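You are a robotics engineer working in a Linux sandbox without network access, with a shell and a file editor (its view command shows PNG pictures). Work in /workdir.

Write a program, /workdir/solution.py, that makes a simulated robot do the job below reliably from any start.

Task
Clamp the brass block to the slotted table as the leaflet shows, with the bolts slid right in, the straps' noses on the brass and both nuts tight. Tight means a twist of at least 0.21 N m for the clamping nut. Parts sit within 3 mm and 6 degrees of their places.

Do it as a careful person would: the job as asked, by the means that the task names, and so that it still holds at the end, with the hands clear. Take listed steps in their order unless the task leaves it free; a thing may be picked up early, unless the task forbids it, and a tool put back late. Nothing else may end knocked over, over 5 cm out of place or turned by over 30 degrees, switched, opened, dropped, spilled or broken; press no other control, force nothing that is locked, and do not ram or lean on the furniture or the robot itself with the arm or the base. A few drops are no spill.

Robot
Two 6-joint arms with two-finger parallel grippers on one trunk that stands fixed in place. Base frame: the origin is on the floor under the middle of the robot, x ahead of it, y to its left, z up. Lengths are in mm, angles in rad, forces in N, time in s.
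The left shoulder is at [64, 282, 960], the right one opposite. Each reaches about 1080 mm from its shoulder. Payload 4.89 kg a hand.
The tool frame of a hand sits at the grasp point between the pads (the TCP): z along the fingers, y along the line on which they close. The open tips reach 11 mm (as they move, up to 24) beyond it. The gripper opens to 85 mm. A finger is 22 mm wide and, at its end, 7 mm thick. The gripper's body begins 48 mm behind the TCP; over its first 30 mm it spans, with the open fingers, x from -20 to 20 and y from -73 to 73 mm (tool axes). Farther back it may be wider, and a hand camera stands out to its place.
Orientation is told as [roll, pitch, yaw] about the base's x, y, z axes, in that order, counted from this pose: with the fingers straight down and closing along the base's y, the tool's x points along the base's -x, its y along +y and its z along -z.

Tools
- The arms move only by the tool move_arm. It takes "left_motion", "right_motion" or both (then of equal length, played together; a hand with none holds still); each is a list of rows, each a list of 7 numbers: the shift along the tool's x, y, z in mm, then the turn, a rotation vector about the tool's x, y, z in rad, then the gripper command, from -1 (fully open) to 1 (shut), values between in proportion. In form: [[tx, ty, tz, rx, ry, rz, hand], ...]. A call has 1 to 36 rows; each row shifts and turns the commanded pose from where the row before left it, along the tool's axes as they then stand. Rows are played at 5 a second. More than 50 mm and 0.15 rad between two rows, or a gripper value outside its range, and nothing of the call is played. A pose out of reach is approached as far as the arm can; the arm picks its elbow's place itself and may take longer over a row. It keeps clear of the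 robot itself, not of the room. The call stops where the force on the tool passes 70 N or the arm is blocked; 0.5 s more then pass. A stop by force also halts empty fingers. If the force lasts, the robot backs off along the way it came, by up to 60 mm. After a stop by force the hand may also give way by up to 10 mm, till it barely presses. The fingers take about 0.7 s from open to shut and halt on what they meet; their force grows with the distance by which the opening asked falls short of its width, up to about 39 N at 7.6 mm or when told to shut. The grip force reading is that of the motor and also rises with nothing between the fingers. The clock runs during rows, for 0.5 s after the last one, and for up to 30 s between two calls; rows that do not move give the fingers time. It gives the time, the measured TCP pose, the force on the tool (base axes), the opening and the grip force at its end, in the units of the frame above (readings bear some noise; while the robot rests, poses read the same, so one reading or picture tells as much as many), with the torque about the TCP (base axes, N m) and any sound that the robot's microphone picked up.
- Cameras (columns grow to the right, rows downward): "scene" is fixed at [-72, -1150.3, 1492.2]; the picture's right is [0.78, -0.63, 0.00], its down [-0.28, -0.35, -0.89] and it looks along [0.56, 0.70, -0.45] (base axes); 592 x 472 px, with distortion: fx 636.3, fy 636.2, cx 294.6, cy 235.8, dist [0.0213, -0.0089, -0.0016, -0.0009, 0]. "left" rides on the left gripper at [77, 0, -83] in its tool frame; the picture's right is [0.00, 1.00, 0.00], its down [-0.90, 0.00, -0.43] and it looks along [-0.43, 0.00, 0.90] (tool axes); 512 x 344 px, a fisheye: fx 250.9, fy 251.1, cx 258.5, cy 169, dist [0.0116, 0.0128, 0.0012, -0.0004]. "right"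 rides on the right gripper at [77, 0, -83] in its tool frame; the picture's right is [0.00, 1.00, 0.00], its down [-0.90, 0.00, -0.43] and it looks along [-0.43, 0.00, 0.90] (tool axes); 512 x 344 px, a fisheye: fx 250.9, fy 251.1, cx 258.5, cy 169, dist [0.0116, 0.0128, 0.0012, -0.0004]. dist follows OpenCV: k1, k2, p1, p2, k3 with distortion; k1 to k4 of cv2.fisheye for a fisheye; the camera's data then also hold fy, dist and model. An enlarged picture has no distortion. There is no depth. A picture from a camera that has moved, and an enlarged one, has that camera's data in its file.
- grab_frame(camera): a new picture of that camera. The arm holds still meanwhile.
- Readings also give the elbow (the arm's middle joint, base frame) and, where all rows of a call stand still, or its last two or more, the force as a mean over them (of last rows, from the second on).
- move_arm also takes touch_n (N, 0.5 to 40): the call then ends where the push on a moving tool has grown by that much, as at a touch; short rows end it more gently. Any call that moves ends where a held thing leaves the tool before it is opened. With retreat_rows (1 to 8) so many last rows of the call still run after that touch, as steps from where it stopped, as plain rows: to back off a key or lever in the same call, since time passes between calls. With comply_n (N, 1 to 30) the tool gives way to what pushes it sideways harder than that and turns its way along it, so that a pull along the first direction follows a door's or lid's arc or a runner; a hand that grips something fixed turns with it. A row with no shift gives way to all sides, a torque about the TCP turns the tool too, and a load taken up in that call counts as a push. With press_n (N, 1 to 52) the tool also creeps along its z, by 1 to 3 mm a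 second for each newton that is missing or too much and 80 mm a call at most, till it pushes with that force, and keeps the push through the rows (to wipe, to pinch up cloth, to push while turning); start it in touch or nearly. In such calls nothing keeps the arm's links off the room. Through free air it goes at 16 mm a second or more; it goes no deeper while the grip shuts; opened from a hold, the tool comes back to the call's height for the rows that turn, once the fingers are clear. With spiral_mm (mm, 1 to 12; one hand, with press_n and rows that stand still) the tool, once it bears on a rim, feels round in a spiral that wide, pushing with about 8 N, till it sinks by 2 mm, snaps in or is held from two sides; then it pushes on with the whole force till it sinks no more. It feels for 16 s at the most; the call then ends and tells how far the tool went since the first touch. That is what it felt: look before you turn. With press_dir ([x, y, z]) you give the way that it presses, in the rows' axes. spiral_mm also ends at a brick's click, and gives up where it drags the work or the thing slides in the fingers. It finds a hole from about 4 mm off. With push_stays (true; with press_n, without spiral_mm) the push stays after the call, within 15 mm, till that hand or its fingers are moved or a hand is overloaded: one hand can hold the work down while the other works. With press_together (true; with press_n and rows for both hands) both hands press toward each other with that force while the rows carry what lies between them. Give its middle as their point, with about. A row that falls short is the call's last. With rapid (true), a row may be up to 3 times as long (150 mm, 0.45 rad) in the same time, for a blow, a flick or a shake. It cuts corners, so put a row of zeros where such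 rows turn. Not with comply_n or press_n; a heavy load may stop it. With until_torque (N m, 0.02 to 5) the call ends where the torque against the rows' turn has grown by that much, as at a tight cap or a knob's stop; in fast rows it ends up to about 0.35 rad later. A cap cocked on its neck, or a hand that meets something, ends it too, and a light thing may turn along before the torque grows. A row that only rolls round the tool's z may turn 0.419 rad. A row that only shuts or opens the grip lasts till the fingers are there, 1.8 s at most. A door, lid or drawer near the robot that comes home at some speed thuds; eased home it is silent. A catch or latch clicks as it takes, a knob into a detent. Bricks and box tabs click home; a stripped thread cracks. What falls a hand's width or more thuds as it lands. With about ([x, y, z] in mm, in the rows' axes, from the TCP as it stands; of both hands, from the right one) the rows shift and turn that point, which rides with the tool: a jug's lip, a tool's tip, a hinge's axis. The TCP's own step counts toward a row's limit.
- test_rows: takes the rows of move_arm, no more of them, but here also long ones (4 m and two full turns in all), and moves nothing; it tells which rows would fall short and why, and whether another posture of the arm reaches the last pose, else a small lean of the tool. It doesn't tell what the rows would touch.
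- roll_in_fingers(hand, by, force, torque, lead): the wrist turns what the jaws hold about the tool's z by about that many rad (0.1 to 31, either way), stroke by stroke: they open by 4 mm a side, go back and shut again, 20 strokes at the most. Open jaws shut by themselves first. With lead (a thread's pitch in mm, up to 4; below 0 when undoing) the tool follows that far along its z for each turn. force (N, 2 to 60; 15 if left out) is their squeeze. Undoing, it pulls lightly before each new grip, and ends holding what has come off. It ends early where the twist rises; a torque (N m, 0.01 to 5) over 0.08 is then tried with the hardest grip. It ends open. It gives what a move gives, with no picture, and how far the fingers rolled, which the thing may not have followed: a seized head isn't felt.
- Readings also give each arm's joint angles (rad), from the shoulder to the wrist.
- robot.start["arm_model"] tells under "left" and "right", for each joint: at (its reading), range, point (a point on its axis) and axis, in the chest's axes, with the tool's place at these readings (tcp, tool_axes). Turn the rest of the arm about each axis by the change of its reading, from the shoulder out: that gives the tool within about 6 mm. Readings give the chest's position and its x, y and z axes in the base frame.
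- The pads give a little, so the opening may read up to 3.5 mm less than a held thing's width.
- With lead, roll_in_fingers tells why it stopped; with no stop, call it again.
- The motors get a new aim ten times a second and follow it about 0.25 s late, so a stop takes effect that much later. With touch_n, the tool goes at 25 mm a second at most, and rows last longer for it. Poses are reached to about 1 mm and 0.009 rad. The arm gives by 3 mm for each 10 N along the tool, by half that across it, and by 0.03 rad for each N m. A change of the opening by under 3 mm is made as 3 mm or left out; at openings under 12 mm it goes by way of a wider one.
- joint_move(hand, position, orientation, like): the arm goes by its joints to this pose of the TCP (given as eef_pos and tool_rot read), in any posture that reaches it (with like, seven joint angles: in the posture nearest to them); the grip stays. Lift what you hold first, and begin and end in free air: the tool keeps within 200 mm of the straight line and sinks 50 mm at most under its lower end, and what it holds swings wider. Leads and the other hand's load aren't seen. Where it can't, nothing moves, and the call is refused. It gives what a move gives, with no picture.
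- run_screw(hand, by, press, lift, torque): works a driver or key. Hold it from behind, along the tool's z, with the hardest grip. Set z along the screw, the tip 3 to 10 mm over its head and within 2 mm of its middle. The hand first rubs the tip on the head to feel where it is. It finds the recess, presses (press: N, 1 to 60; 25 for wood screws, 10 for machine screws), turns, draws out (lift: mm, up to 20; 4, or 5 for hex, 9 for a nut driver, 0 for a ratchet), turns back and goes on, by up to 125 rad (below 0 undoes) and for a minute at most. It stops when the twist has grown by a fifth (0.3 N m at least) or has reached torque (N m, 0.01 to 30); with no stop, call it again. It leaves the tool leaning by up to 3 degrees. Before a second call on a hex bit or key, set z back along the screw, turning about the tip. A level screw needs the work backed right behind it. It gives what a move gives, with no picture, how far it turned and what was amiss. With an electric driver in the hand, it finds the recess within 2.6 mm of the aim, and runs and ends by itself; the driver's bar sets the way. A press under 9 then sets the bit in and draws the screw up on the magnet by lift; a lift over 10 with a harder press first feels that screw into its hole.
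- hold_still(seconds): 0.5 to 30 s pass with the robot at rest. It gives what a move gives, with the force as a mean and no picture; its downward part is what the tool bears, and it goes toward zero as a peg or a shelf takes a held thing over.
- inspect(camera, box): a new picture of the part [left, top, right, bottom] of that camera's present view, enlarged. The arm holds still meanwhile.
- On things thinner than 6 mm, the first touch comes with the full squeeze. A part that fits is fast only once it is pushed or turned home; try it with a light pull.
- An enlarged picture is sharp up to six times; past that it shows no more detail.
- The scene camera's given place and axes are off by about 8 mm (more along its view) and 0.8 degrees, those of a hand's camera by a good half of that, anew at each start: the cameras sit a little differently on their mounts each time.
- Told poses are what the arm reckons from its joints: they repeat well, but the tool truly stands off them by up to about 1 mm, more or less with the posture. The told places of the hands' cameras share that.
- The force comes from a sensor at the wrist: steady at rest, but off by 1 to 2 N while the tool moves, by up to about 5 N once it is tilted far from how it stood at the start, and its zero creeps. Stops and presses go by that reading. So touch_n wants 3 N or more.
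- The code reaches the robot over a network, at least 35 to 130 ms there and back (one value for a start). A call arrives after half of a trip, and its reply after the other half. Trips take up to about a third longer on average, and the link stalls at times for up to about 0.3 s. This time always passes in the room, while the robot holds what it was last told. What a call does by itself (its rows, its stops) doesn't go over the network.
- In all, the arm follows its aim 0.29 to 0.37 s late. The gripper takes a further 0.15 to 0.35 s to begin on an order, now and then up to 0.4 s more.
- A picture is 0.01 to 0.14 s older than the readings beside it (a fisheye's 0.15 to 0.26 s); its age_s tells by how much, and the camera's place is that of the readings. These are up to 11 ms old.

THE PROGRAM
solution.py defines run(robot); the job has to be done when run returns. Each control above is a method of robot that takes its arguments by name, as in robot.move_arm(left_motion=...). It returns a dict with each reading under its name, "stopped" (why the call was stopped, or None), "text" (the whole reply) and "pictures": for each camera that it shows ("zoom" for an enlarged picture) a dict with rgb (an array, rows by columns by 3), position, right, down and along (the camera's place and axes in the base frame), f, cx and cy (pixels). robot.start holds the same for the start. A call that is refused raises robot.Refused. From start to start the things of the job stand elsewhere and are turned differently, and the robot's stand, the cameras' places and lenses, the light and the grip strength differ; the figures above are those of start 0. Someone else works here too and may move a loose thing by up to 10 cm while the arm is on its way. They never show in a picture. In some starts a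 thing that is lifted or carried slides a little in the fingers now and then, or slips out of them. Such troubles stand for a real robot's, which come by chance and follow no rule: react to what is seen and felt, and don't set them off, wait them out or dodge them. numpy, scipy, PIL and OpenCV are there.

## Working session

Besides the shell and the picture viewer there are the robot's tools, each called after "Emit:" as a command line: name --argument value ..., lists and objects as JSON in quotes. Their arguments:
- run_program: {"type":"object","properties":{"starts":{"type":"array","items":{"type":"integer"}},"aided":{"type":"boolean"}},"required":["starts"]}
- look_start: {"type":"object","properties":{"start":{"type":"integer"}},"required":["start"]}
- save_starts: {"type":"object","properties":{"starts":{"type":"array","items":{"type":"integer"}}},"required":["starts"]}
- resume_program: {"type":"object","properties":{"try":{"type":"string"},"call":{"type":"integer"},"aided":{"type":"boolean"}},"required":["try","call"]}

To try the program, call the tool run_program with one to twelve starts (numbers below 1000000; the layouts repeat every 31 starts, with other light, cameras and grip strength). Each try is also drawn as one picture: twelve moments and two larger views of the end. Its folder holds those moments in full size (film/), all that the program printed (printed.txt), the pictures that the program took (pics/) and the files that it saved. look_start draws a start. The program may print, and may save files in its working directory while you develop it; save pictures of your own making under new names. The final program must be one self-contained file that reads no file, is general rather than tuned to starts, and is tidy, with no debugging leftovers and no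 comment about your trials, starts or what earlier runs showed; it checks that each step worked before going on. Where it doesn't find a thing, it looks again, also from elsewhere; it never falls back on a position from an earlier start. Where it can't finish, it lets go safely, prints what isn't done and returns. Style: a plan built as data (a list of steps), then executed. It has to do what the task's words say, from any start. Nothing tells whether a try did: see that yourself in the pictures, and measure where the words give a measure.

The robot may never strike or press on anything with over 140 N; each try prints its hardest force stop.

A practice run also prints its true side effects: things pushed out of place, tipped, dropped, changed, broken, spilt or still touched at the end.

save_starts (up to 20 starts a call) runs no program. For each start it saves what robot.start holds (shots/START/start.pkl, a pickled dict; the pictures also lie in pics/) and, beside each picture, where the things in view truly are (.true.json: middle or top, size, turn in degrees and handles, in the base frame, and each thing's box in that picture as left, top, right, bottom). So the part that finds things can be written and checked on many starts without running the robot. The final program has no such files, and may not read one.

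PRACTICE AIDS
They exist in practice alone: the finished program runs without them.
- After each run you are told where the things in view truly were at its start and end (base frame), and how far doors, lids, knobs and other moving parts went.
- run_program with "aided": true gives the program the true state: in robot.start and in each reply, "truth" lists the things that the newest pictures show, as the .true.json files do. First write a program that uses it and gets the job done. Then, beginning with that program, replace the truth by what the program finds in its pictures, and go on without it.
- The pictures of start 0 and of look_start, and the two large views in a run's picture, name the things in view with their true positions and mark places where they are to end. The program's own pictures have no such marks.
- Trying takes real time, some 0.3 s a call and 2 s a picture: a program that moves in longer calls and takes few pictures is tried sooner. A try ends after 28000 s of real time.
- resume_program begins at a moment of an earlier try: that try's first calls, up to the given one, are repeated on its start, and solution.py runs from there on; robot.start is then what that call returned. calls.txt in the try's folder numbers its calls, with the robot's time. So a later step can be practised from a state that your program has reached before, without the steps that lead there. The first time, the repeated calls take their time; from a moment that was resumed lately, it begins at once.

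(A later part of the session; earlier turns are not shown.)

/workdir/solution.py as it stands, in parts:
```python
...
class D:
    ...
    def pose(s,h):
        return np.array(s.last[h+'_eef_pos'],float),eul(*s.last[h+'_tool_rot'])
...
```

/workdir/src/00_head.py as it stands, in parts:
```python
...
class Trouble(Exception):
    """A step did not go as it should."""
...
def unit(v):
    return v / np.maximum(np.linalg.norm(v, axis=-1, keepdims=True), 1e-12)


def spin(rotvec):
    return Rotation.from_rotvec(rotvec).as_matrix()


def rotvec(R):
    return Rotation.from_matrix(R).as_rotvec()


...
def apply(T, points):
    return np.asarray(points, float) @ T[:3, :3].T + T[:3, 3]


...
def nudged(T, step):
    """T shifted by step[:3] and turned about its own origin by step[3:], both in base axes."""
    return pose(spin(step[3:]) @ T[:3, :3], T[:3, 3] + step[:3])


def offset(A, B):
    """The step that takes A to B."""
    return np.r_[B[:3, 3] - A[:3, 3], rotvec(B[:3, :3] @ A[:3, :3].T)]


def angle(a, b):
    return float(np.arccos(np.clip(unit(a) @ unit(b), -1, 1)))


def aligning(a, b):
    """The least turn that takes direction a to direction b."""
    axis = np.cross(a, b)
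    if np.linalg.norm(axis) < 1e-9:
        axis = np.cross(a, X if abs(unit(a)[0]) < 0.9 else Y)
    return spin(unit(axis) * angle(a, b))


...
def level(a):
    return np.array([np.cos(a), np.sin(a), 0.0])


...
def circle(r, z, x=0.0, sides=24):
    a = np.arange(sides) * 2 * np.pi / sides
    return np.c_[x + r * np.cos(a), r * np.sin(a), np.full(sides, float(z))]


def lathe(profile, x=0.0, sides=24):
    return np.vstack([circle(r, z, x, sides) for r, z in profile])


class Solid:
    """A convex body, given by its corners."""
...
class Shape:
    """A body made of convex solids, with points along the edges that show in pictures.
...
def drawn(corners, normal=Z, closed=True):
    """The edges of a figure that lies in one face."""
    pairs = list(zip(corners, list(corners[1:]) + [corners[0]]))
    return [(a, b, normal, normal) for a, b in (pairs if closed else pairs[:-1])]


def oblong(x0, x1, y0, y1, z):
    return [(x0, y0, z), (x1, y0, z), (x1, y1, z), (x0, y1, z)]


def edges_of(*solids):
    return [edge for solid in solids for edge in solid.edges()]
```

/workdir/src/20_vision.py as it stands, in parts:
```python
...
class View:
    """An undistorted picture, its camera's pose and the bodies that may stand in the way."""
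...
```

View /workdir/tmp/m.png

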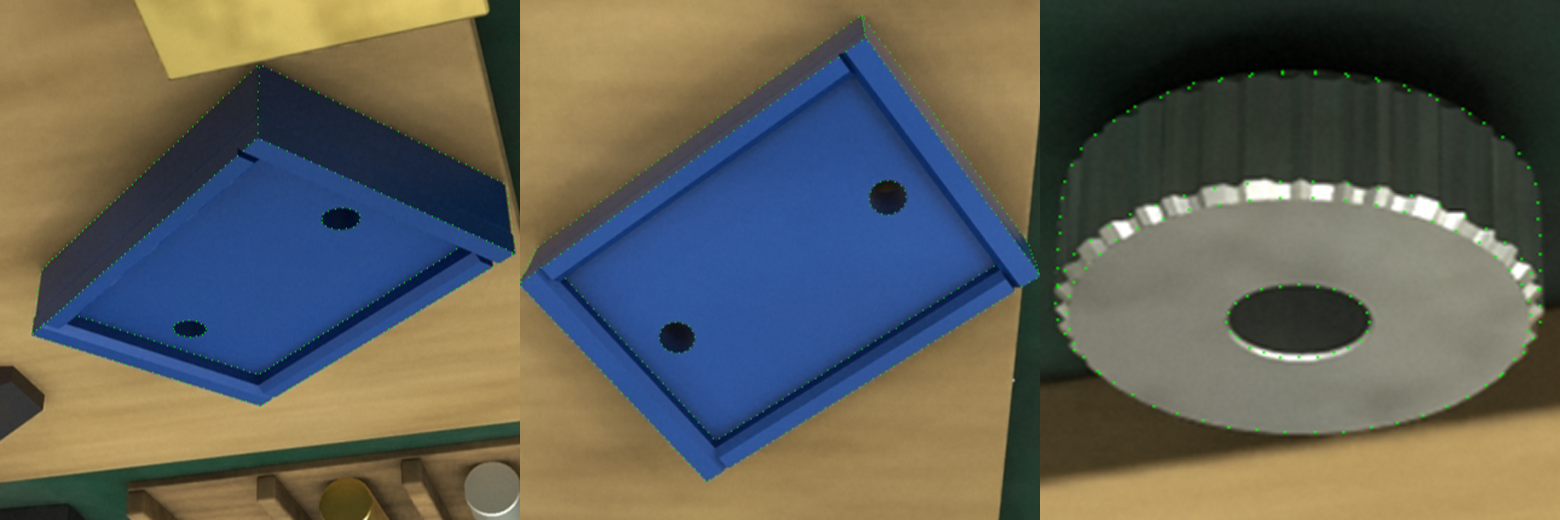

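Emit:
run_program --starts '[1,3,4,6,10,18]' --aided true

```text
start 1: the program ran to its end; ended at 16 s after 17 calls; force stops 0; side effects: none; picture: runs/006_start1/film.png
truly, at the start (base frame, mm): slotted table middle [830.0, -209.0, 797.0], turned 60.0 degrees; nest plate middle [917.0, 291.0, 796.0], turned 17.0 degrees; brass block middle [760.0, 257.0, 796.0], turned -61.0 degrees; slot bolt middle [836.0, 76.0, 818.0], turned -88.0 degrees; heel block middle [916.0, 122.0, 803.0], turned 118.0 degrees; strap clamp middle [798.0, 163.0, 794.0], turned 92.0 degrees; slot bolt middle [839.0, 10.0, 818.0], turned -88.0 degrees; heel block middle [877.0, -45.0, 796.0], turned 5.0 degrees; strap clamp middle [868.0, 156.0, 794.0], turned -88.0 degrees; clamping nut middle [739.0, 68.0, 792.0], turned 43.0 degrees; clamping nut middle [761.0, -33.0, 795.0], turned -21.0 degrees; large screwdriver middle [844.0, 592.0, 792.0], turned -112.0 degrees; clamp set board middle [834.0, 138.0, 787.0], turned -88.0 degrees; t-handle key middle [895.0, 534.0, 784.0], turned -35.0 degrees; small screwdriver middle [839.0, 656.0, 786.0], turned -128.0 degrees; tailstock handwheel middle [826.0, 712.0, 883.0], turned to -0.0 degrees (shut 0.0, open 360.0)
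truly, at the end (base frame, mm): slotted table middle [830.0, -209.0, 797.0], turned 60.0 degrees; nest plate middle [917.0, 291.0, 796.0], turned 17.0 degrees; brass block middle [760.0, 257.0, 796.0], turned -61.0 degrees; slot bolt middle [836.0, 76.0, 818.0], turned -88.0 degrees; heel block middle [916.0, 122.0, 803.0], turned 118.0 degrees; strap clamp middle [798.0, 163.0, 794.0], turned 92.0 degrees; slot bolt middle [839.0, 10.0, 818.0], turned -88.0 degrees; heel block middle [877.0, -45.0, 796.0], turned 5.0 degrees; strap clamp middle [868.0, 156.0, 794.0], turned -88.0 degrees; clamping nut middle [739.0, 68.0, 792.0], turned 43.0 degrees; clamping nut middle [761.0, -33.0, 795.0], turned -21.0 degrees; clamp set board middle [834.0, 138.0, 787.0], turned -88.0 degrees; brass bar middle [1045.0, 246.0, 791.0], turned 86.0 degrees; aluminium bar middle [1045.0, 289.0, 791.0], turned 87.0 degrees; emery stick middle [991.0, 45.0, 785.0], turned 85.0 degrees; bar tray middle [1045.0, 247.0, 785.0], turned -90.0 degrees
truly, parts that move: tailstock handwheel turns from 0 (shut) to 360 (open) degrees: -0 at the start, -0 to -0 on the way, -0 at the end; digital scale tare button slides from 0 (shut) to 2 (open) mm: -0 at the start, -0 to -0 on the way, -0 at the end; drill lever turns from 0 (shut) to 72 (open) degrees: -0 at the start, -0 to -0 on the way, -0 at the end; drill switch turns from 0 (shut) to 24 (open) degrees: 0 at the start, 0 to 0 on the way, 0 at the end

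start 3: the program ran to its end; ended at 15 s after 17 calls; force stops 0; side effects: none; picture: runs/006_start3/film.png
truly, at the start (base frame, mm): slotted table middle [916.0, -195.0, 797.0], turned -91.0 degrees; nest plate middle [966.0, 301.0, 796.0], turned -65.0 degrees; brass block middle [807.0, 318.0, 794.0], turned -96.0 degrees; slot bolt middle [883.0, 73.0, 818.0], turned -90.0 degrees; heel block middle [922.0, 93.0, 804.0], turned 77.0 degrees; strap clamp middle [848.0, 162.0, 794.0], turned 90.0 degrees; slot bolt middle [878.0, -26.0, 818.0], turned -10.0 degrees; heel block middle [975.0, -54.0, 790.0], turned -102.0 degrees; strap clamp middle [918.0, 153.0, 794.0], turned -90.0 degrees; clamping nut middle [837.0, 55.0, 795.0], turned 140.0 degrees; clamping nut middle [825.0, -20.0, 795.0], turned 170.0 degrees
truly, at the end (base frame, mm): slotted table middle [916.0, -195.0, 797.0], turned -91.0 degrees; nest plate middle [966.0, 301.0, 796.0], turned -65.0 degrees; brass block middle [807.0, 318.0, 794.0], turned -96.0 degrees; slot bolt middle [883.0, 73.0, 818.0], turned -90.0 degrees; heel block middle [922.0, 93.0, 804.0], turned 77.0 degrees; strap clamp middle [848.0, 162.0, 794.0], turned 90.0 degrees; slot bolt middle [878.0, -26.0, 818.0], turned -10.0 degrees; heel block middle [975.0, -54.0, 790.0], turned -102.0 degrees; strap clamp middle [918.0, 153.0, 794.0], turned -90.0 degrees; clamping nut middle [837.0, 55.0, 795.0], turned 140.0 degrees; clamping nut middle [825.0, -20.0, 795.0], turned 170.0 degrees; clamp set board middle [883.0, 135.0, 787.0], turned -90.0 degrees; leaflet middle [890.0, -570.0, 913.0], turned -90.0 degrees; large screwdriver middle [894.0, 593.0, 792.0], turned -112.0 degrees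; emery stick middle [1041.0, 45.0, 785.0], turned 85.0 degrees; brass bar middle [1095.0, 246.0, 791.0], turned 86.0 degrees
truly, parts that move: digital scale tare button slides from 0 (shut) to 2 (open) mm: -0 at the start, -0 to -0 on the way, -0 at the end

start 4: the program ran to its end; ended at 16 s after 17 calls; force stops 0; side effects: none; picture: runs/006_start4/film.png
truly, at the start (base frame, mm): slotted table middle [855.0, -358.0, 797.0], turned -78.0 degrees; nest plate middle [844.0, 114.0, 796.0], turned -116.0 degrees; brass block middle [740.0, 74.0, 794.0], turned 81.0 degrees; slot bolt middle [826.0, -72.0, 818.0], turned 100.0 degrees; heel block middle [964.0, -55.0, 790.0], turned 4.0 degrees; strap clamp middle [807.0, 12.0, 794.0], turned 90.0 degrees; slot bolt middle [842.0, -143.0, 818.0], turned -90.0 degrees; heel block middle [929.0, -149.0, 804.0], turned 36.0 degrees; strap clamp middle [877.0, 3.0, 794.0], turned -90.0 degrees; clamping nut middle [737.0, -27.0, 788.0], turned -90.0 degrees; clamping nut middle [775.0, -178.0, 795.0], turned -175.0 degrees; leaflet middle [846.0, -719.0, 913.0], turned -90.0 degrees
truly, at the end (base frame, mm): slotted table middle [855.0, -358.0, 797.0], turned -78.0 degrees; nest plate middle [844.0, 114.0, 796.0], turned -116.0 degrees; brass block middle [740.0, 74.0, 794.0], turned 81.0 degrees; slot bolt middle [826.0, -72.0, 818.0], turned 100.0 degrees; heel block middle [964.0, -55.0, 790.0], turned 4.0 degrees; strap clamp middle [807.0, 12.0, 794.0], turned 90.0 degrees; slot bolt middle [842.0, -143.0, 818.0], turned -90.0 degrees; heel block middle [929.0, -149.0, 804.0], turned 36.0 degrees; strap clamp middle [877.0, 3.0, 794.0], turned -90.0 degrees; clamping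 nut middle [737.0, -27.0, 788.0], turned -90.0 degrees; clamping nut middle [775.0, -178.0, 795.0], turned -175.0 degrees; large screwdriver middle [844.0, 443.0, 792.0], turned -112.0 degrees; t-handle key middle [895.0, 385.0, 784.0], turned -35.0 degrees; wooden mallet middle [940.0, 346.0, 811.0], turned -90.0 degrees; tailstock handwheel middle [826.0, 562.0, 883.0], turned to -0.0 degrees (shut 0.0, open 360.0); black lever middle [905.0, 452.0, 787.0], turned -162.0 degrees
truly, parts that move: digital scale tare button slides from 0 (shut) to 2 (open) mm: -0 at the start, -0 to -0 on the way, -0 at the end; drill lever turns from 0 (shut) to 72 (open) degrees: -0 at the start, -0 to -0 on the way, -0 at the end; drill switch turns from 0 (shut) to 24 (open) degrees: 0 at the start, 0 to 0 on the way, 0 at the end; tailstock handwheel turns from 0 (shut) to 360 (open) degrees: -0 at the start, -0 to -0 on the way, -0 at the end

start 6: the program ran to its end; ended at 15 s after 17 calls; force stops 0; side effects: none; picture: runs/006_start6/film.png
truly, at the start (base frame, mm): slotted table middle [791.0, -161.0, 797.0], turned -130.0 degrees; nest plate middle [879.0, 342.0, 796.0], turned -62.0 degrees; brass block middle [711.0, 368.0, 795.0], turned 160.0 degrees; slot bolt middle [789.0, 128.0, 818.0], turned -90.0 degrees; heel block middle [905.0, 145.0, 795.0], turned -90.0 degrees; strap clamp middle [754.0, 217.0, 794.0], turned 90.0 degrees; slot bolt middle [788.0, 62.0, 818.0], turned -90.0 degrees; heel block middle [875.0, 21.0, 803.0], turned 50.0 degrees; strap clamp middle [824.0, 208.0, 794.0], turned -90.0 degrees; clamping nut middle [737.0, 113.0, 795.0], turned -137.0 degrees; clamping nut middle [721.0, 52.0, 795.0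], turned 99.0 degrees; clamp set board middle [789.0, 190.0, 787.0], turned -90.0 degrees
truly, at the end (base frame, mm): slotted table middle [791.0, -161.0, 797.0], turned -130.0 degrees; nest plate middle [879.0, 342.0, 796.0], turned -62.0 degrees; brass block middle [711.0, 368.0, 795.0], turned 160.0 degrees; slot bolt middle [789.0, 128.0, 818.0], turned -90.0 degrees; heel block middle [905.0, 145.0, 795.0], turned -90.0 degrees; strap clamp middle [754.0, 217.0, 794.0], turned 90.0 degrees; slot bolt middle [788.0, 62.0, 818.0], turned -90.0 degrees; heel block middle [875.0, 21.0, 803.0], turned 50.0 degrees; strap clamp middle [824.0, 208.0, 794.0], turned -90.0 degrees; clamping nut middle [737.0, 113.0, 795.0], turned -137.0 degrees; clamping nut middle [721.0, 52.0, 795.0], turned 99.0 degrees; clamp set board middle [789.0, 190.0, 787.0], turned -90.0 degrees; leaflet middle [800.0, -525.0, 913.0], turned -90.0 degrees; emery stick middle [941.0, 95.0, 785.0], turned 85.0 degrees; brass bar middle [995.0, 296.0, 791.0], turned 86.0 degrees; bar tray middle [995.0, 297.0, 785.0], turned -90.0 degrees
truly, parts that move: digital scale tare button slides from 0 (shut) to 2 (open) mm: -0 at the start, -0 to -0 on the way, -0 at the end; drill lever turns from 0 (shut) to 72 (open) degrees: -0 at the start, -0 to -0 on the way, -0 at the end

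start 10: the program ran to its end; ended at 16 s after 17 calls; force stops 0; side effects: none; picture: runs/006_start10/film.png
truly, at the start (base frame, mm): slotted table middle [734.0, -267.0, 797.0], turned -91.0 degrees; nest plate middle [800.0, 261.0, 796.0], turned 5.0 degrees; brass block middle [684.0, 228.0, 796.0], turned -86.0 degrees; slot bolt middle [745.0, 52.0, 818.0], turned -86.0 degrees; heel block middle [864.0, 95.0, 790.0], turned -7.0 degrees; strap clamp middle [703.0, 138.0, 794.0], turned 94.0 degrees; slot bolt middle [744.0, -26.0, 818.0], turned 103.0 degrees; heel block middle [789.0, -24.0, 804.0], turned -53.0 degrees; strap clamp middle [774.0, 134.0, 794.0], turned -86.0 degrees; clamping nut middle [648.0, 21.0, 792.0], turned -38.0 degrees; clamping nut middle [708.0, -91.0, 786.0], turned -61.0 degrees; clamp set board middle [740.0, 114.0, 787.0], turned -86.0 degrees; large screwdriver middle [744.0, 543.0, 792.0], turned -112.0 degrees; t-handle key middle [795.0, 485.0, 784.0], turned -35.0 degrees; sheet offcut middle [896.0, 405.0, 781.0], turned -90.0 degrees; wooden mallet middle [840.0, 446.0, 811.0], turned -90.0 degrees
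truly, at the end (base frame, mm): slotted table middle [734.0, -267.0, 797.0], turned -91.0 degrees; nest plate middle [800.0, 261.0, 796.0], turned 5.0 degrees; brass block middle [684.0, 228.0, 796.0], turned -86.0 degrees; slot bolt middle [745.0, 52.0, 818.0], turned -86.0 degrees; heel block middle [864.0, 95.0, 790.0], turned -7.0 degrees; strap clamp middle [703.0, 138.0, 794.0], turned 94.0 degrees; slot bolt middle [744.0, -26.0, 818.0], turned 103.0 degrees; heel block middle [789.0, -24.0, 804.0], turned -53.0 degrees; strap clamp middle [774.0, 134.0, 794.0], turned -86.0 degrees; clamping nut middle [648.0, 21.0, 792.0], turned -38.0 degrees; clamping nut middle [708.0, -91.0, 786.0], turned -61.0 degrees; clamp set board middle [740.0, 114.0, 787.0], turned -86.0 degrees; aluminium bar middle [945.0, 239.0, 791.0], turned 87.0 degrees; brass bar middle [945.0, 196.0, 791.0], turned 86.0 degrees; bar tray middle [945.0, 197.0, 785.0], turned -90.0 degrees; sheet offcut middle [896.0, 405.0, 781.0], turned -90.0 degrees
truly, parts that move: digital scale tare button slides from 0 (shut) to 2 (open) mm: -0 at the start, -0 to -0 on the way, -0 at the end; drill lever turns from 0 (shut) to 72 (open) degrees: -0 at the start, -0 to -0 on the way, -0 at the end; drill switch turns from 0 (shut) to 24 (open) degrees: 0 at the start, 0 to 0 on the way, 0 at the end

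start 18: the program ran to its end; ended at 16 s after 17 calls; force stops 0; side effects: none; picture: runs/006_start18/film.png
truly, at the start (base frame, mm): slotted table middle [820.0, -299.0, 797.0], turned -80.0 degrees; nest plate middle [919.0, 216.0, 795.0], turned 115.0 degrees; brass block middle [810.0, 169.0, 796.0], turned 175.0 degrees; slot bolt middle [842.0, -27.0, 818.0], turned -90.0 degrees; heel block middle [958.0, -22.0, 790.0], turned -2.0 degrees; strap clamp middle [807.0, 61.0, 794.0], turned 90.0 degrees; slot bolt middle [842.0, -93.0, 818.0], turned -90.0 degrees; heel block middle [915.0, -160.0, 790.0], turned -123.0 degrees; strap clamp middle [877.0, 52.0, 794.0], turned -90.0 degrees; clamping nut middle [760.0, -15.0, 795.0], turned -70.0 degrees; clamping nut middle [782.0, -93.0, 795.0], turned -90.0 degrees; digital scale tare button middle [1009.0, -380.0, 799.0], slid to -0.0 (shut 0.0, open 2.0); clamp set board middle [842.0, 35.0, 787.0], turned -90.0 degrees; leaflet middle [850.0, -675.0, 913.0], turned -90.0 degrees
truly, at the end (base frame, mm): slotted table middle [820.0, -299.0, 797.0], turned -80.0 degrees; nest plate middle [919.0, 216.0, 795.0], turned 115.0 degrees; brass block middle [810.0, 169.0, 796.0], turned 175.0 degrees; slot bolt middle [842.0, -27.0, 818.0], turned -90.0 degrees; heel block middle [958.0, -22.0, 790.0], turned -2.0 degrees; strap clamp middle [807.0, 61.0, 794.0], turned 90.0 degrees; slot bolt middle [842.0, -93.0, 818.0], turned -90.0 degrees; heel block middle [915.0, -160.0, 790.0], turned -123.0 degrees; strap clamp middle [877.0, 52.0, 794.0], turned -90.0 degrees; clamping nut middle [760.0, -15.0, 795.0], turned -70.0 degrees; clamping nut middle [782.0, -93.0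, 795.0], turned -90.0 degrees; clamp set board middle [842.0, 35.0, 787.0], turned -90.0 degrees; large screwdriver middle [844.0, 492.0, 792.0], turned -112.0 degrees; t-handle key middle [895.0, 434.0, 784.0], turned -35.0 degrees; sheet offcut middle [996.0, 355.0, 781.0], turned -90.0 degrees; wooden mallet middle [940.0, 396.0, 811.0], turned -90.0 degrees
truly, parts that move: digital scale tare button slides from 0 (shut) to 2 (open) mm: -0 at the start, -0 to -0 on the way, -0 at the end; drill lever turns from 0 (shut) to 72 (open) degrees: -0 at the start, -0 to -0 on the way, -0 at the end; drill switch turns from 0 (shut) to 24 (open) degrees: 0 at the start, 0 to 0 on the way, 0 at the end
```

```bash
cd /workdir
python3 - <<'E'
import pickle,numpy as np,cv2
rows=[]
for s in (1,3,6,18):
    L=pickle.load(open(f'runs/006_start{s}/log.pkl','rb'))
    rows.append(np.hstack([L[i][1]['rgb'][30:440] for i in (0,3,5,7)]))
print([ (l[1]['f'],l[1]['cx'],l[1]['cy']) for l in L[:2]])
cv2.imwrite('tmp/m.png',cv2.resize(np.vstack(rows)[...,::-1],None,fx=.9,fy=.9,interpolation=cv2.INTER_AREA))
E
```

```text
[(289.3, 256.9, 349.6), (489.7, 257.2, 385.1)]
```

View /workdir/tmp/m.png

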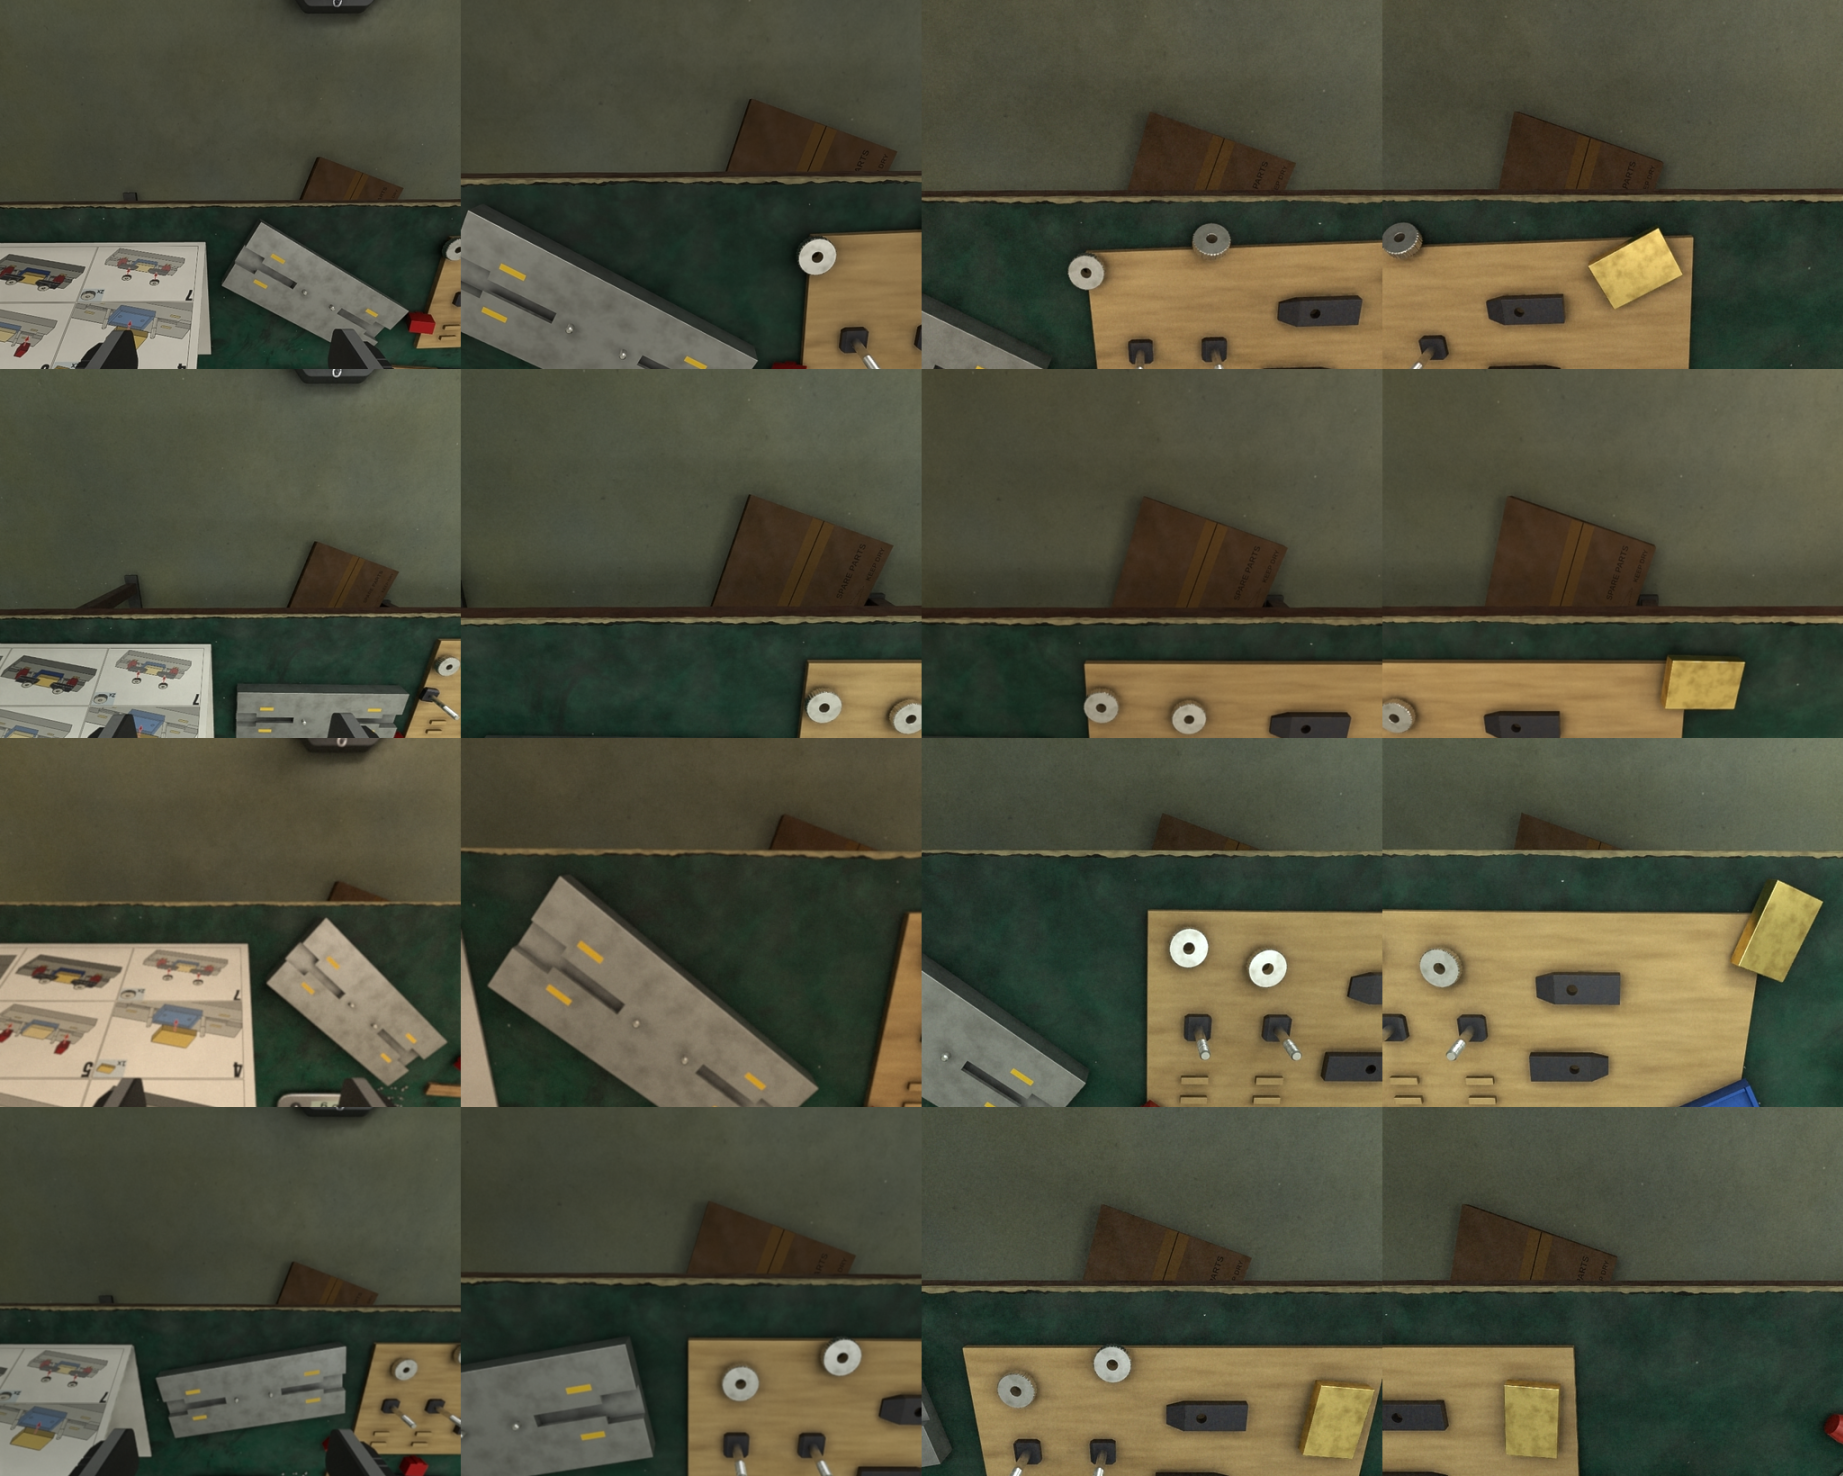

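```bash
cd /workdir
cat > build.sh <<'E'
#!/bin/bash
cd /workdir
cat src/[0-8]*.py > solution.py
if [ -n "$1" ]; then cat src/99_$1.py >> solution.py; fi
python3 -m py_compile solution.py && wc -l solution.py
E
chmod +x build.sh
cat > src/10_shapes.py <<'E'
# ------------------------------------------------------------------ the things of the job

TABLE_HEIGHT, SLOT_DEPTH, BOARD_HEIGHT = 26.0, 11.7, 9.0
NEST_FLOOR, PACK_HEIGHT, STRAP_HEIGHT = 10.7, 24.7, 9.9
BOLT_LENGTH, NUT_COLLAR, NUT_HEIGHT = 59.0, 4.0, 13.0
MARK_ALONG, MARK_ACROSS = 82.0, 21.0


def table_shape():
    """Origin in the middle of the top, x along the slot."""
    end, side, pocket, mouth, slot, stop = 126.8, 49.9, 97.0, 12.9, 5.4, 39.1
    solids = [Solid(box((-end, end), (-side, side), (-TABLE_HEIGHT, -SLOT_DEPTH))),
              Solid(box((-stop, stop), (-side, side), (-TABLE_HEIGHT, 0)))]
    edges = []
    for s in (1, -1):
        pin = Solid(lathe([(3, 0), (3, 6.6), (1.6, 8)], 24 * s))
        solids += [pin, Solid(box((-end, end), (mouth * s, side * s), (-TABLE_HEIGHT, 0))),
                   Solid(box((-pocket, pocket), (slot * s, side * s), (-4, 0)))]
        rim = [(end, side), (end, mouth), (pocket, mouth), (pocket, slot), (stop, slot), (stop, -slot),
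               (pocket, -slot), (pocket, -mouth), (end, -mouth), (end, -side), (-end, -side)]
        edges += edges_of(pin) + drawn([(x * s, y * s, 0) for x, y in rim], closed=False)
        edges.append(((end * s, -mouth, -SLOT_DEPTH), (end * s, mouth, -SLOT_DEPTH), Z, Z))
        for t in (1, -1):
            x, y = MARK_ALONG * s, MARK_ACROSS * t
            edges += drawn(oblong(x - 10, x + 10, y - 2.5, y + 2.5, 0))
    return Shape(solids, edges, 2.0)


def board_shape():
    """Origin in the middle of the top; two pairs of rails stand on it."""
    rails = [Solid(box((x - 11, x + 11), (y - 3.3, y + 3.3), (0, 5))) for x in (62, 128) for y in (50, 70)]
    slab = Solid(box((-170, 170), (-92, 92), (-BOARD_HEIGHT, 0)))
    return Shape([slab] + rails, drawn(oblong(-170, 170, -92, 92, 0)) + edges_of(*rails), 3.0)


def leaflet_shape():
    """Origin at the sheet's lower corner nearest the table, x towards its back."""
    wedge = Solid(np.vstack([box((0, 193), (0, -420), (0,)), box((135, 141), (0, -420), (265,))]))
    sheet = [(0, -420, 3), (0, 0, 3), (134, 0, 265), (134, -420, 265)]
    return Shape([wedge], drawn(sheet, unit(np.array([-2.0, 0, 1])), closed=False), 5.0)


def bolt_shape():
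    """Origin under the head, which slides along x and is bevelled for that."""
    head = Solid(np.vstack([box((-8, 8), (-10.7, 10.7), (0, 7.5)), box((-11, 11), (-8.7, 8.7), (0, 5.95))]))
    shank = Solid(lathe([(3.95, 7.5), (3.95, BOLT_LENGTH - 1.5), (3, BOLT_LENGTH)]))
    return Shape([head, shank], edges_of(head, shank), 1.2)


def plate_shape():
    solids = [Solid(box((-38, 38), (-27, 27), (0, NEST_FLOOR)))]
    edges = edges_of(Solid(box((-38, 38), (-27, 27), (0, 14.7))))
    edges += drawn(oblong(-32.55, 32.55, -22.55, 22.55, NEST_FLOOR))
    for s in (1, -1):
        solids += [Solid(box((32.55 * s, 38 * s), (-27, 27), (0, 14.2))),
                   Solid(box((-38, 38), (22.55 * s, 27 * s), (0, 14.2)))]
        edges += drawn(circle(3.33, NEST_FLOOR, 24 * s, 16)) + drawn(circle(3.33, 0, 24 * s, 16), -Z)
    return Shape(solids, edges, 1.6)


def brass_shape():
    block = Solid(box((-31.8, 31.8), (-21.8, 21.8), (-6.85, 6.85)))
    return Shape([block], edges_of(block), 1.6)


def heel_shape():
    """Origin under the body, from where the tenon, which runs along x, stands out."""
    body = Solid(box((-9.87, 9.87), (-14.85, 14.85), (0, 24.6)))
    tenon = Solid(box((-8, 8), (-5.15, 5.15), (-4.1, 0)))
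    return Shape([body, tenon], edges_of(body, tenon), 1.1)


def strap_shape():
    """Origin under the hole, the nose towards x."""
    bar = Solid(np.vstack([box((-37.9, 14.2), (-11.9, 11.9), (0, 9.8)), box((28.9,), (-8, 8), (0, 3.9))]))
    return Shape([bar], edges_of(bar) + drawn(circle(4.42, 9.8)) + drawn(circle(4.42, 0), -Z), 1.4)


def nut_shape():
    """Origin under the collar on which the knurled wheel stands."""
    wheel = Solid(lathe([(14.2, NUT_COLLAR), (14.75, NUT_COLLAR + 0.6), (14.75, NUT_HEIGHT - 0.6),
                         (14.2, NUT_HEIGHT)], sides=48))
    collar = Solid(lathe([(8, 0), (8, NUT_COLLAR)]))
    rings = drawn(circle(14.4, NUT_HEIGHT, sides=48)) + drawn(circle(4.42, NUT_HEIGHT))
    flank = edges_of(Solid(lathe([(14.7, NUT_COLLAR + 0.3), (14.7, NUT_HEIGHT - 0.3)], sides=48)))
    flank = [edge for edge in flank if min(edge[0][2], edge[1][2]) < NUT_HEIGHT - 1]
    return Shape([wheel, collar], rings + flank + edges_of(collar) + drawn(circle(4.42, 0), -Z), 1.4)


# name; shape; colour; how many; turns about z that look alike; the directions in it that can point up,
# the proper one first; how far it may lean on an edge; the point and the (axis, width) pairs to grip it
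# by; and how far past that point the fingertips may go
Kind = namedtuple("Kind", "name shape colour count alike rests lean grip_point grips depths")


def round_grips(width):
    return [(level(a), width) for a in np.radians(np.arange(0, 180, 15))]


TABLE, BOARD, LEAFLET = table_shape(), board_shape(), leaflet_shape()
BOLT = Kind("slot bolt", bolt_shape(), "black", 2, 2,
            [Z] + [unit(v - 0.115 * Z) for v in (X, Y)], 0.2, (0, 0, 30), round_grips(7.9), (12, 6, 2, 0, -2))
PLATE = Kind("nest plate", plate_shape(), "blue", 1, 2,
             [Z, Y, -Z], 0.25, (0, 0, 7.3), [(Y, 54), (X, 76)], (4.5, 2.5, 0.5, -1.5))
BRASS = Kind("brass block", brass_shape(), "brass", 1, 2,
             [Z, Y], 0.25, (0, 0, 0), [(Y, 44), (X, 64)], (4, 1.5, 0, -1.5))
HEEL = Kind("heel block", heel_shape(), "red", 2, 2,
            [Z, X, Y, -Z], 0.4, (0, 0, 12.3), [(Y, 30), (X, 20)], (6, 3, 0, -3))
STRAP = Kind("strap clamp", strap_shape(), "black", 2, 1,
             [Z, Y, -Y, -Z], 0.2, (-7, 0, 4.9), [(Y, 24), (X, 67), (Z, 10)], (3, 1.5, 0))
NUT = Kind("clamping nut", nut_shape(), "steel", 2, 24,
           [Z, X, -Z], 0.85, (0, 0, 8.5), round_grips(29) + [(Z, 13)], (5.5, 3.5, 1.5, 0, -1.5))
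KINDS = (PLATE, HEEL, BRASS, STRAP, NUT, BOLT)


def fingertip(gap):
    """How far the tips stand beyond the TCP at this opening."""
    return float(np.interp(gap, (0, 17, 30.5, 42.4, 51.3, 64.5, 85.3), (24.1, 24.2, 23.6, 22.4, 20.9, 17.8, 11)))


def hand_shape(gap):
    """What the hand hides from its own camera."""
    tip, inner = fingertip(gap), gap / 2 - 0.3
    solids = [Solid(box((-20, 20), (-45, 45), (-120, -48)))]
    for s in (1, -1):
        solids += [Solid(box((-11.5, 11.5), (inner * s, (inner + 8.5) * s), (tip - 40, tip + 0.5))),
                   Solid(box((-8.5, 8.5), (inner * s, (inner + 15) * s), (tip - 40, tip - 5))),
                   Solid(np.vstack([box((-17, 17), (inner * s, (inner + 33) * s), (tip - 37, tip - 55)),
                                    box((-20, 20), (5 * s, 76 * s), (-90,))]))]
    return Shape(solids, [], 1.0)


E
cat > src/30_arm.py <<'E'
# ------------------------------------------------------------------ room to move

class Terrain:
    """The height of whatever stands on the bench, on a grid of 1 mm."""

    CORNER, SIZE = np.array([350, -1000]), (950, 1700)

    def __init__(self, bench, bodies):
        self.bench = bench
        self.top = np.full(self.SIZE, bench, np.float32)
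        for shape, T in bodies:
            for solid in shape.solids:
                self.add(solid, T)
        self.near = cv2.dilate(self.top, np.ones((3, 3), np.uint8))
        self.far = cv2.dilate(self.top, np.ones((21, 21), np.uint8))

    def add(self, solid, T):
        corners = apply(T, solid.corners)
        low, high = self.cell(corners.min(0)), self.cell(corners.max(0)) + 1
        x, y = np.meshgrid(*(np.arange(low[k], high[k]) + self.CORNER[k] for k in (0, 1)), indexing="ij")
        roof, floor = np.full(x.shape, corners[:, 2].max()), np.full(x.shape, corners[:, 2].min())
        normals = solid.planes[:, :3] @ T[:3, :3].T
        for n, d in zip(normals, solid.planes[:, 3] - normals @ T[:3, 3]):
            z = -(n[0] * x + n[1] * y + d) / (n[2] if abs(n[2]) > 1e-6 else 1e-6)
            roof, floor = (np.minimum(roof, z), floor) if n[2] > -1e-6 else (roof, np.maximum(floor, z))
        patch = self.top[low[0]:high[0], low[1]:high[1]]
        np.maximum(patch, np.where(roof >= floor, roof, self.bench), out=patch)

    def cell(self, points):
        return np.clip(np.rint(points[..., :2] - self.CORNER).astype(int), 0, np.array(self.SIZE) - 1)

    def above(self, points, heights):
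        cell = self.cell(points)
        return points[..., 2] - heights[cell[..., 0], cell[..., 1]]

    def room(self, tools, points, heights):
        """For each of the poses, how far the lowest of these points of it stays over the heights."""
        placed = points @ tools[:, :3, :3].transpose(0, 2, 1) + tools[:, None, :3, 3]
        return self.above(placed, heights).min(1)


def finger_points(width, gap):
    """The fingers' ends in the tool frame, as they shut from gap to width."""
    tip = fingertip(width)
    pad = [(x, tip) for x in (-7, -3.5, 0, 3.5, 7)]
    pad += [(x * s, tip - back) for s in (1, -1) for x, back in ((9.8, 1.2), (11, 4), (11, 9), (11, 16), (11, 26))]
    rib = [(x, tip - back) for x in (-7.5, -2.5, 2.5, 7.5) for back in (6, 14, 26)]
    points = [(x, y, z) for x, z in pad for y in np.linspace(width / 2 + 1, gap / 2 + 7, 4)]
    points += [(x, gap / 2 + y, z) for x, z in rib for y in (10.5, 13.5)]
    return np.vstack([points, np.array(points) * (1, -1, 1)])


def body_points(gap):
    """The rest of the hand with its camera, and the wrist up to its last joint."""
    knuckles = box((-15, 0, 15), np.linspace(-1, 1, 7) * (gap / 2 + 12), (fingertip(gap) - 38,))
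    knuckles = knuckles[np.abs(knuckles[:, 1]) > gap / 2 - 1]
    return np.vstack([knuckles, box((-15, 0, 15), np.linspace(-1, 1, 7) * (gap / 2 + 32), (fingertip(gap) - 50,)),
                      box((-20, 0, 20), np.linspace(-1, 1, 9) * (64 + gap / 8), (-70, -95)),
                      box((66, 88), (-20, 0, 20), (-80,)), box((99,), (-20, 0, 20), (-100,)),
                      box((50,), (0,), (-110,)), box((-55, -38), (-18, 0, 18), (-80, -120)),
                      lathe([(39, z) for z in range(-95, -190, -18)], sides=14),
                      lathe([(48, z) for z in range(-195, -300, -20)], sides=16)])


# ------------------------------------------------------------------ an arm

UPPER_ARM, FOREARM, WRIST_SIDE, WRIST_LINK, HAND_LENGTH = 425.0, 392.2, 133.3, 100.0, 242.0
ROLL_LIMIT, OPEN, SHUT = 2.88, 85.0, 0.0
Posture = namedtuple("Posture", "slack roll wrist wrist_axis")


class Arm:
    """One arm: its reach, the pose that it was last told, its fingers and its camera."""

    def __init__(self, robot, side):
        self.robot, self.side = robot, side
        self.sign = 1 if side == "right" else -1
        self.state = robot.start
        self.base = np.add(self.state["arm_model"][side]["point"][0], self.state["chest position"])
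        self.aim, self.opening = self.tool, OPEN
        self.lens = self.state["pictures"][side]
        axes = np.array([self.lens[k] for k in ("right", "down", "along")]).T
        self.mount = inv(self.tool) @ pose(spin(rotvec(axes)), self.lens["position"])
        self.home = pose(np.diag([-1.0, 1, -1]), self.base + (440, 20 * self.sign, 110))

    @property
    def tool(self):
        R = Rotation.from_euler("xyz", self.state[self.side + "_tool_rot"]).as_matrix()
        return pose(R @ np.diag([-1.0, 1, -1]), self.state[self.side + "_eef_pos"])

    @property
    def gap(self):
        return self.state[self.side + "_finger_gap"]

    @property
    def force(self):
        return np.array(self.state[self.side + "_contact_force"])

    def posture(self, tools):
        """For each pose: the reach to spare, the last joint's angle and where the wrist's first joint is."""
        z = tools[:, :3, 2]
        centre = tools[:, :3, 3] - HAND_LENGTH * z - self.base
        far = np.maximum(np.linalg.norm(centre[:, :2], axis=1), WRIST_SIDE)
        a = np.arctan2(centre[:, 1], centre[:, 0]) - self.sign * np.arcsin(WRIST_SIDE / far)
        across = np.c_[-np.sin(a), np.cos(a), np.zeros(len(a))]
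        link = unit(np.cross(z, across))
        wrist = centre - WRIST_LINK * link - self.sign * WRIST_SIDE * across
        slack = UPPER_ARM + FOREARM - np.linalg.norm(wrist, axis=1)
        roll = np.arctan2((tools[:, :3, 1] * link).sum(1), -(tools[:, :3, 0] * link).sum(1))
        return Posture(slack, roll, wrist + self.base, self.sign * across)

    def reaches(self, tools, spare=7.0):
        posture = self.posture(tools)
        return (posture.slack > spare) & (np.abs(posture.roll) < ROLL_LIMIT)

    def body_room(self, terrain, tools, gap):
        """How far the hand's body and the wrist stay over the terrain, beyond a safe margin."""
        posture = self.posture(tools)
        along = np.arange(-50, 190, 18)[:, None] * posture.wrist_axis[:, None] + posture.wrist[:, None]
        wrist = along[:, :, None] + lathe([(25, -52), (55, -20)], sides=6)
        return np.minimum(terrain.room(tools, body_points(gap), terrain.far) - 6,
                          terrain.above(wrist, terrain.far).min((1, 2)) - 12)

    def between(self, start, end, step=30.0, turn=0.13):
        """Poses from start to end, the last joint going the way that its range allows."""
        ends = np.array([start, end])
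        rolls = self.posture(ends).roll
        tip = rotvec(aligning(start[:3, 2], end[:3, 2]))
        swing = max(np.linalg.norm(offset(start, end)[3:]), abs(rolls[1] - rolls[0]) + np.linalg.norm(tip))
        count = int(max(np.linalg.norm(offset(start, end)[:3]) / step, swing / turn)) + 1
        shares = np.arange(1, count + 1) / count
        path = np.array([pose(spin(tip * s) @ start[:3, :3], start[:3, 3] * (1 - s) + end[:3, 3] * s) for s in shares])
        missing = rolls[0] + (rolls[1] - rolls[0]) * shares - self.posture(path).roll
        return np.array([T @ pose(spin(Z * a)) for T, a in zip(path, missing)])

    def route(self, terrain, end, load=None, clear=10.0):
        """A way from here to end that keeps the hand, and the load (points in the tool frame), clear."""
        path = np.concatenate([[self.aim], self.between(self.aim, end, 10.0, 0.06)])
        gap = min(self.gap, OPEN)
        points = finger_points(gap, gap) if load is None else np.vstack([finger_points(gap, gap), load])
        for _ in range(6):
            room = np.minimum(terrain.room(path, points, terrain.far) - clear, self.body_room(terrain, path, gap))
            lift = np.maximum(-room, 0)
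            apart = np.abs(np.arange(len(path))[:, None] - np.arange(len(path)))
            path[:, 2, 3] += (lift - 4.0 * np.maximum(apart - 2, 0)).max(1)
            short = np.maximum(4 - self.posture(path).slack, 0)
            if short.max() < 0.5:
                return np.concatenate([path, [end]])
            path[:, :3, 3] -= (1.3 * short)[:, None] * unit((path[:, :3, 3] - self.base) * (1, 1, 0))
        raise Trouble("there is no clear way within reach")

    def follow(self, path, step=24.0, turn=0.12, still=0, **options):
        """Plays the poses as rows, with some still ones at the end; says why it stopped, if it did."""
        poses = [self.aim]
        for k, T in enumerate(path):
            onward = offset(poses[-1], path[min(k + 1, len(path) - 1)])
            corner = k + 1 == len(path) or angle(offset(poses[-1], T)[:3], offset(T, path[k + 1])[:3]) > 0.3
            if corner or np.linalg.norm(onward[:3]) > step or np.linalg.norm(onward[3:]) > turn:
                last, move = poses[-1], offset(poses[-1], T)
                count = int(max(np.linalg.norm(move[:3]) / step, np.linalg.norm(move[3:]) / turn) - 1e-6) + 1
                poses += [nudged(last, move * (i + 1) / count) for i in range(count)]
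        poses += [poses[-1]] * still
        for first in range(0, len(poses) - 1, 36):
            stopped = self.play(poses[first:first + 37], **options)
            if stopped:
                return stopped
        return None

    def play(self, poses, **options):
        moves = [inv(a) @ b for a, b in zip(poses, poses[1:])]
        command = 1 - 2 * self.opening / OPEN
        rows = [np.r_[m[:3, 3], rotvec(m[:3, :3]), command].tolist() for m in moves]
        self.state = self.robot.move_arm(**{self.side + "_motion": rows}, **options)
        self.aim = poses[-1]
        if self.state["stopped"]:
            fine = [nudged(a, offset(a, b) * s) for a, b in zip(poses, poses[1:]) for s in np.linspace(0, 1, 12)]
            self.aim = min(fine, key=self.distance)
        if self.distance(self.aim) > 4:
            self.aim = self.tool
        return self.state["stopped"]

    def distance(self, T):
        """How far the tool is from T, with a turn counted at 100 mm."""
        return np.linalg.norm(offset(self.tool, T) * (1, 1, 1, 100, 100, 100))

    def set_fingers(self, opening):
        self.opening = float(np.clip(opening, SHUT, OPEN))
        self.play([self.aim] * 2)
        self.rest()

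    def rest(self, seconds=0.5):
        self.state = self.robot.hold_still(seconds=seconds)

    def picture(self, point, radius):
        """An enlarged picture of what lies within radius of the point."""
        tool = self.tool
        x, y, z = apply(inv(tool @ self.mount), point)
        off = max(np.hypot(x, y), 1e-6)
        scale = self.lens["f"] * np.arctan2(off, z) / off
        size = np.array(self.lens["rgb"].shape[1::-1])
        half = np.clip(self.lens["f"] * np.arctan2(radius, np.hypot(off, z)), 42, 160)
        middle = np.clip((self.lens["cx"] + x * scale, self.lens["cy"] + y * scale),
                         (half, 0.6 * half), size - (half, 0.6 * half))
        corners = np.r_[middle - (half, 0.6 * half), middle + (half, 0.6 * half)]
        zoom = self.robot.inspect(camera=self.side, box=[int(c) for c in corners])["pictures"]["zoom"]
        return View(zoom, tool @ self.mount, [(hand_shape(self.gap), tool)])

    def viewpoint(self, point, distance, tilt, bearing):
        """The pose at which the camera looks at the point from afar, tilt off the vertical towards bearing."""
        along = np.sin(tilt) * level(bearing) - np.cos(tilt) * Z
        right = level(bearing + np.pi / 2)
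        return pose(np.c_[right, np.cross(along, right), along], point - distance * along) @ inv(self.mount)


E
cat > src/99_survey.py <<'E'
import pickle
def run(robot):
    LOG=[]
    for side,ys in (('right',(-340,-190,-40)),('left',(20,160,300))):
        arm=Arm(robot,side)
        ter=Terrain(780,[])
        for y in ys:
            P=np.array([850,y,790.])
            T=arm.viewpoint(P,400,.5,0)
            st=arm.follow(arm.route(ter,T),still=2)
            print(side,T[:3,3].round(),st,offset(arm.aim,arm.tool).round(3),arm.posture(np.array([T]))[:2],arm.state[side+'_joint angles'])
            v=arm.picture(P-[30,0,0],240)
            LOG.append((side,v.rgb.astype(np.uint8),v.f,v.centre,v.T,arm.tool,arm.gap))
        arm.follow(arm.route(ter,arm.home),still=2)
    pickle.dump(LOG,open('log.pkl','wb'))
E
./build.sh survey
```

```text
692 solution.py
```

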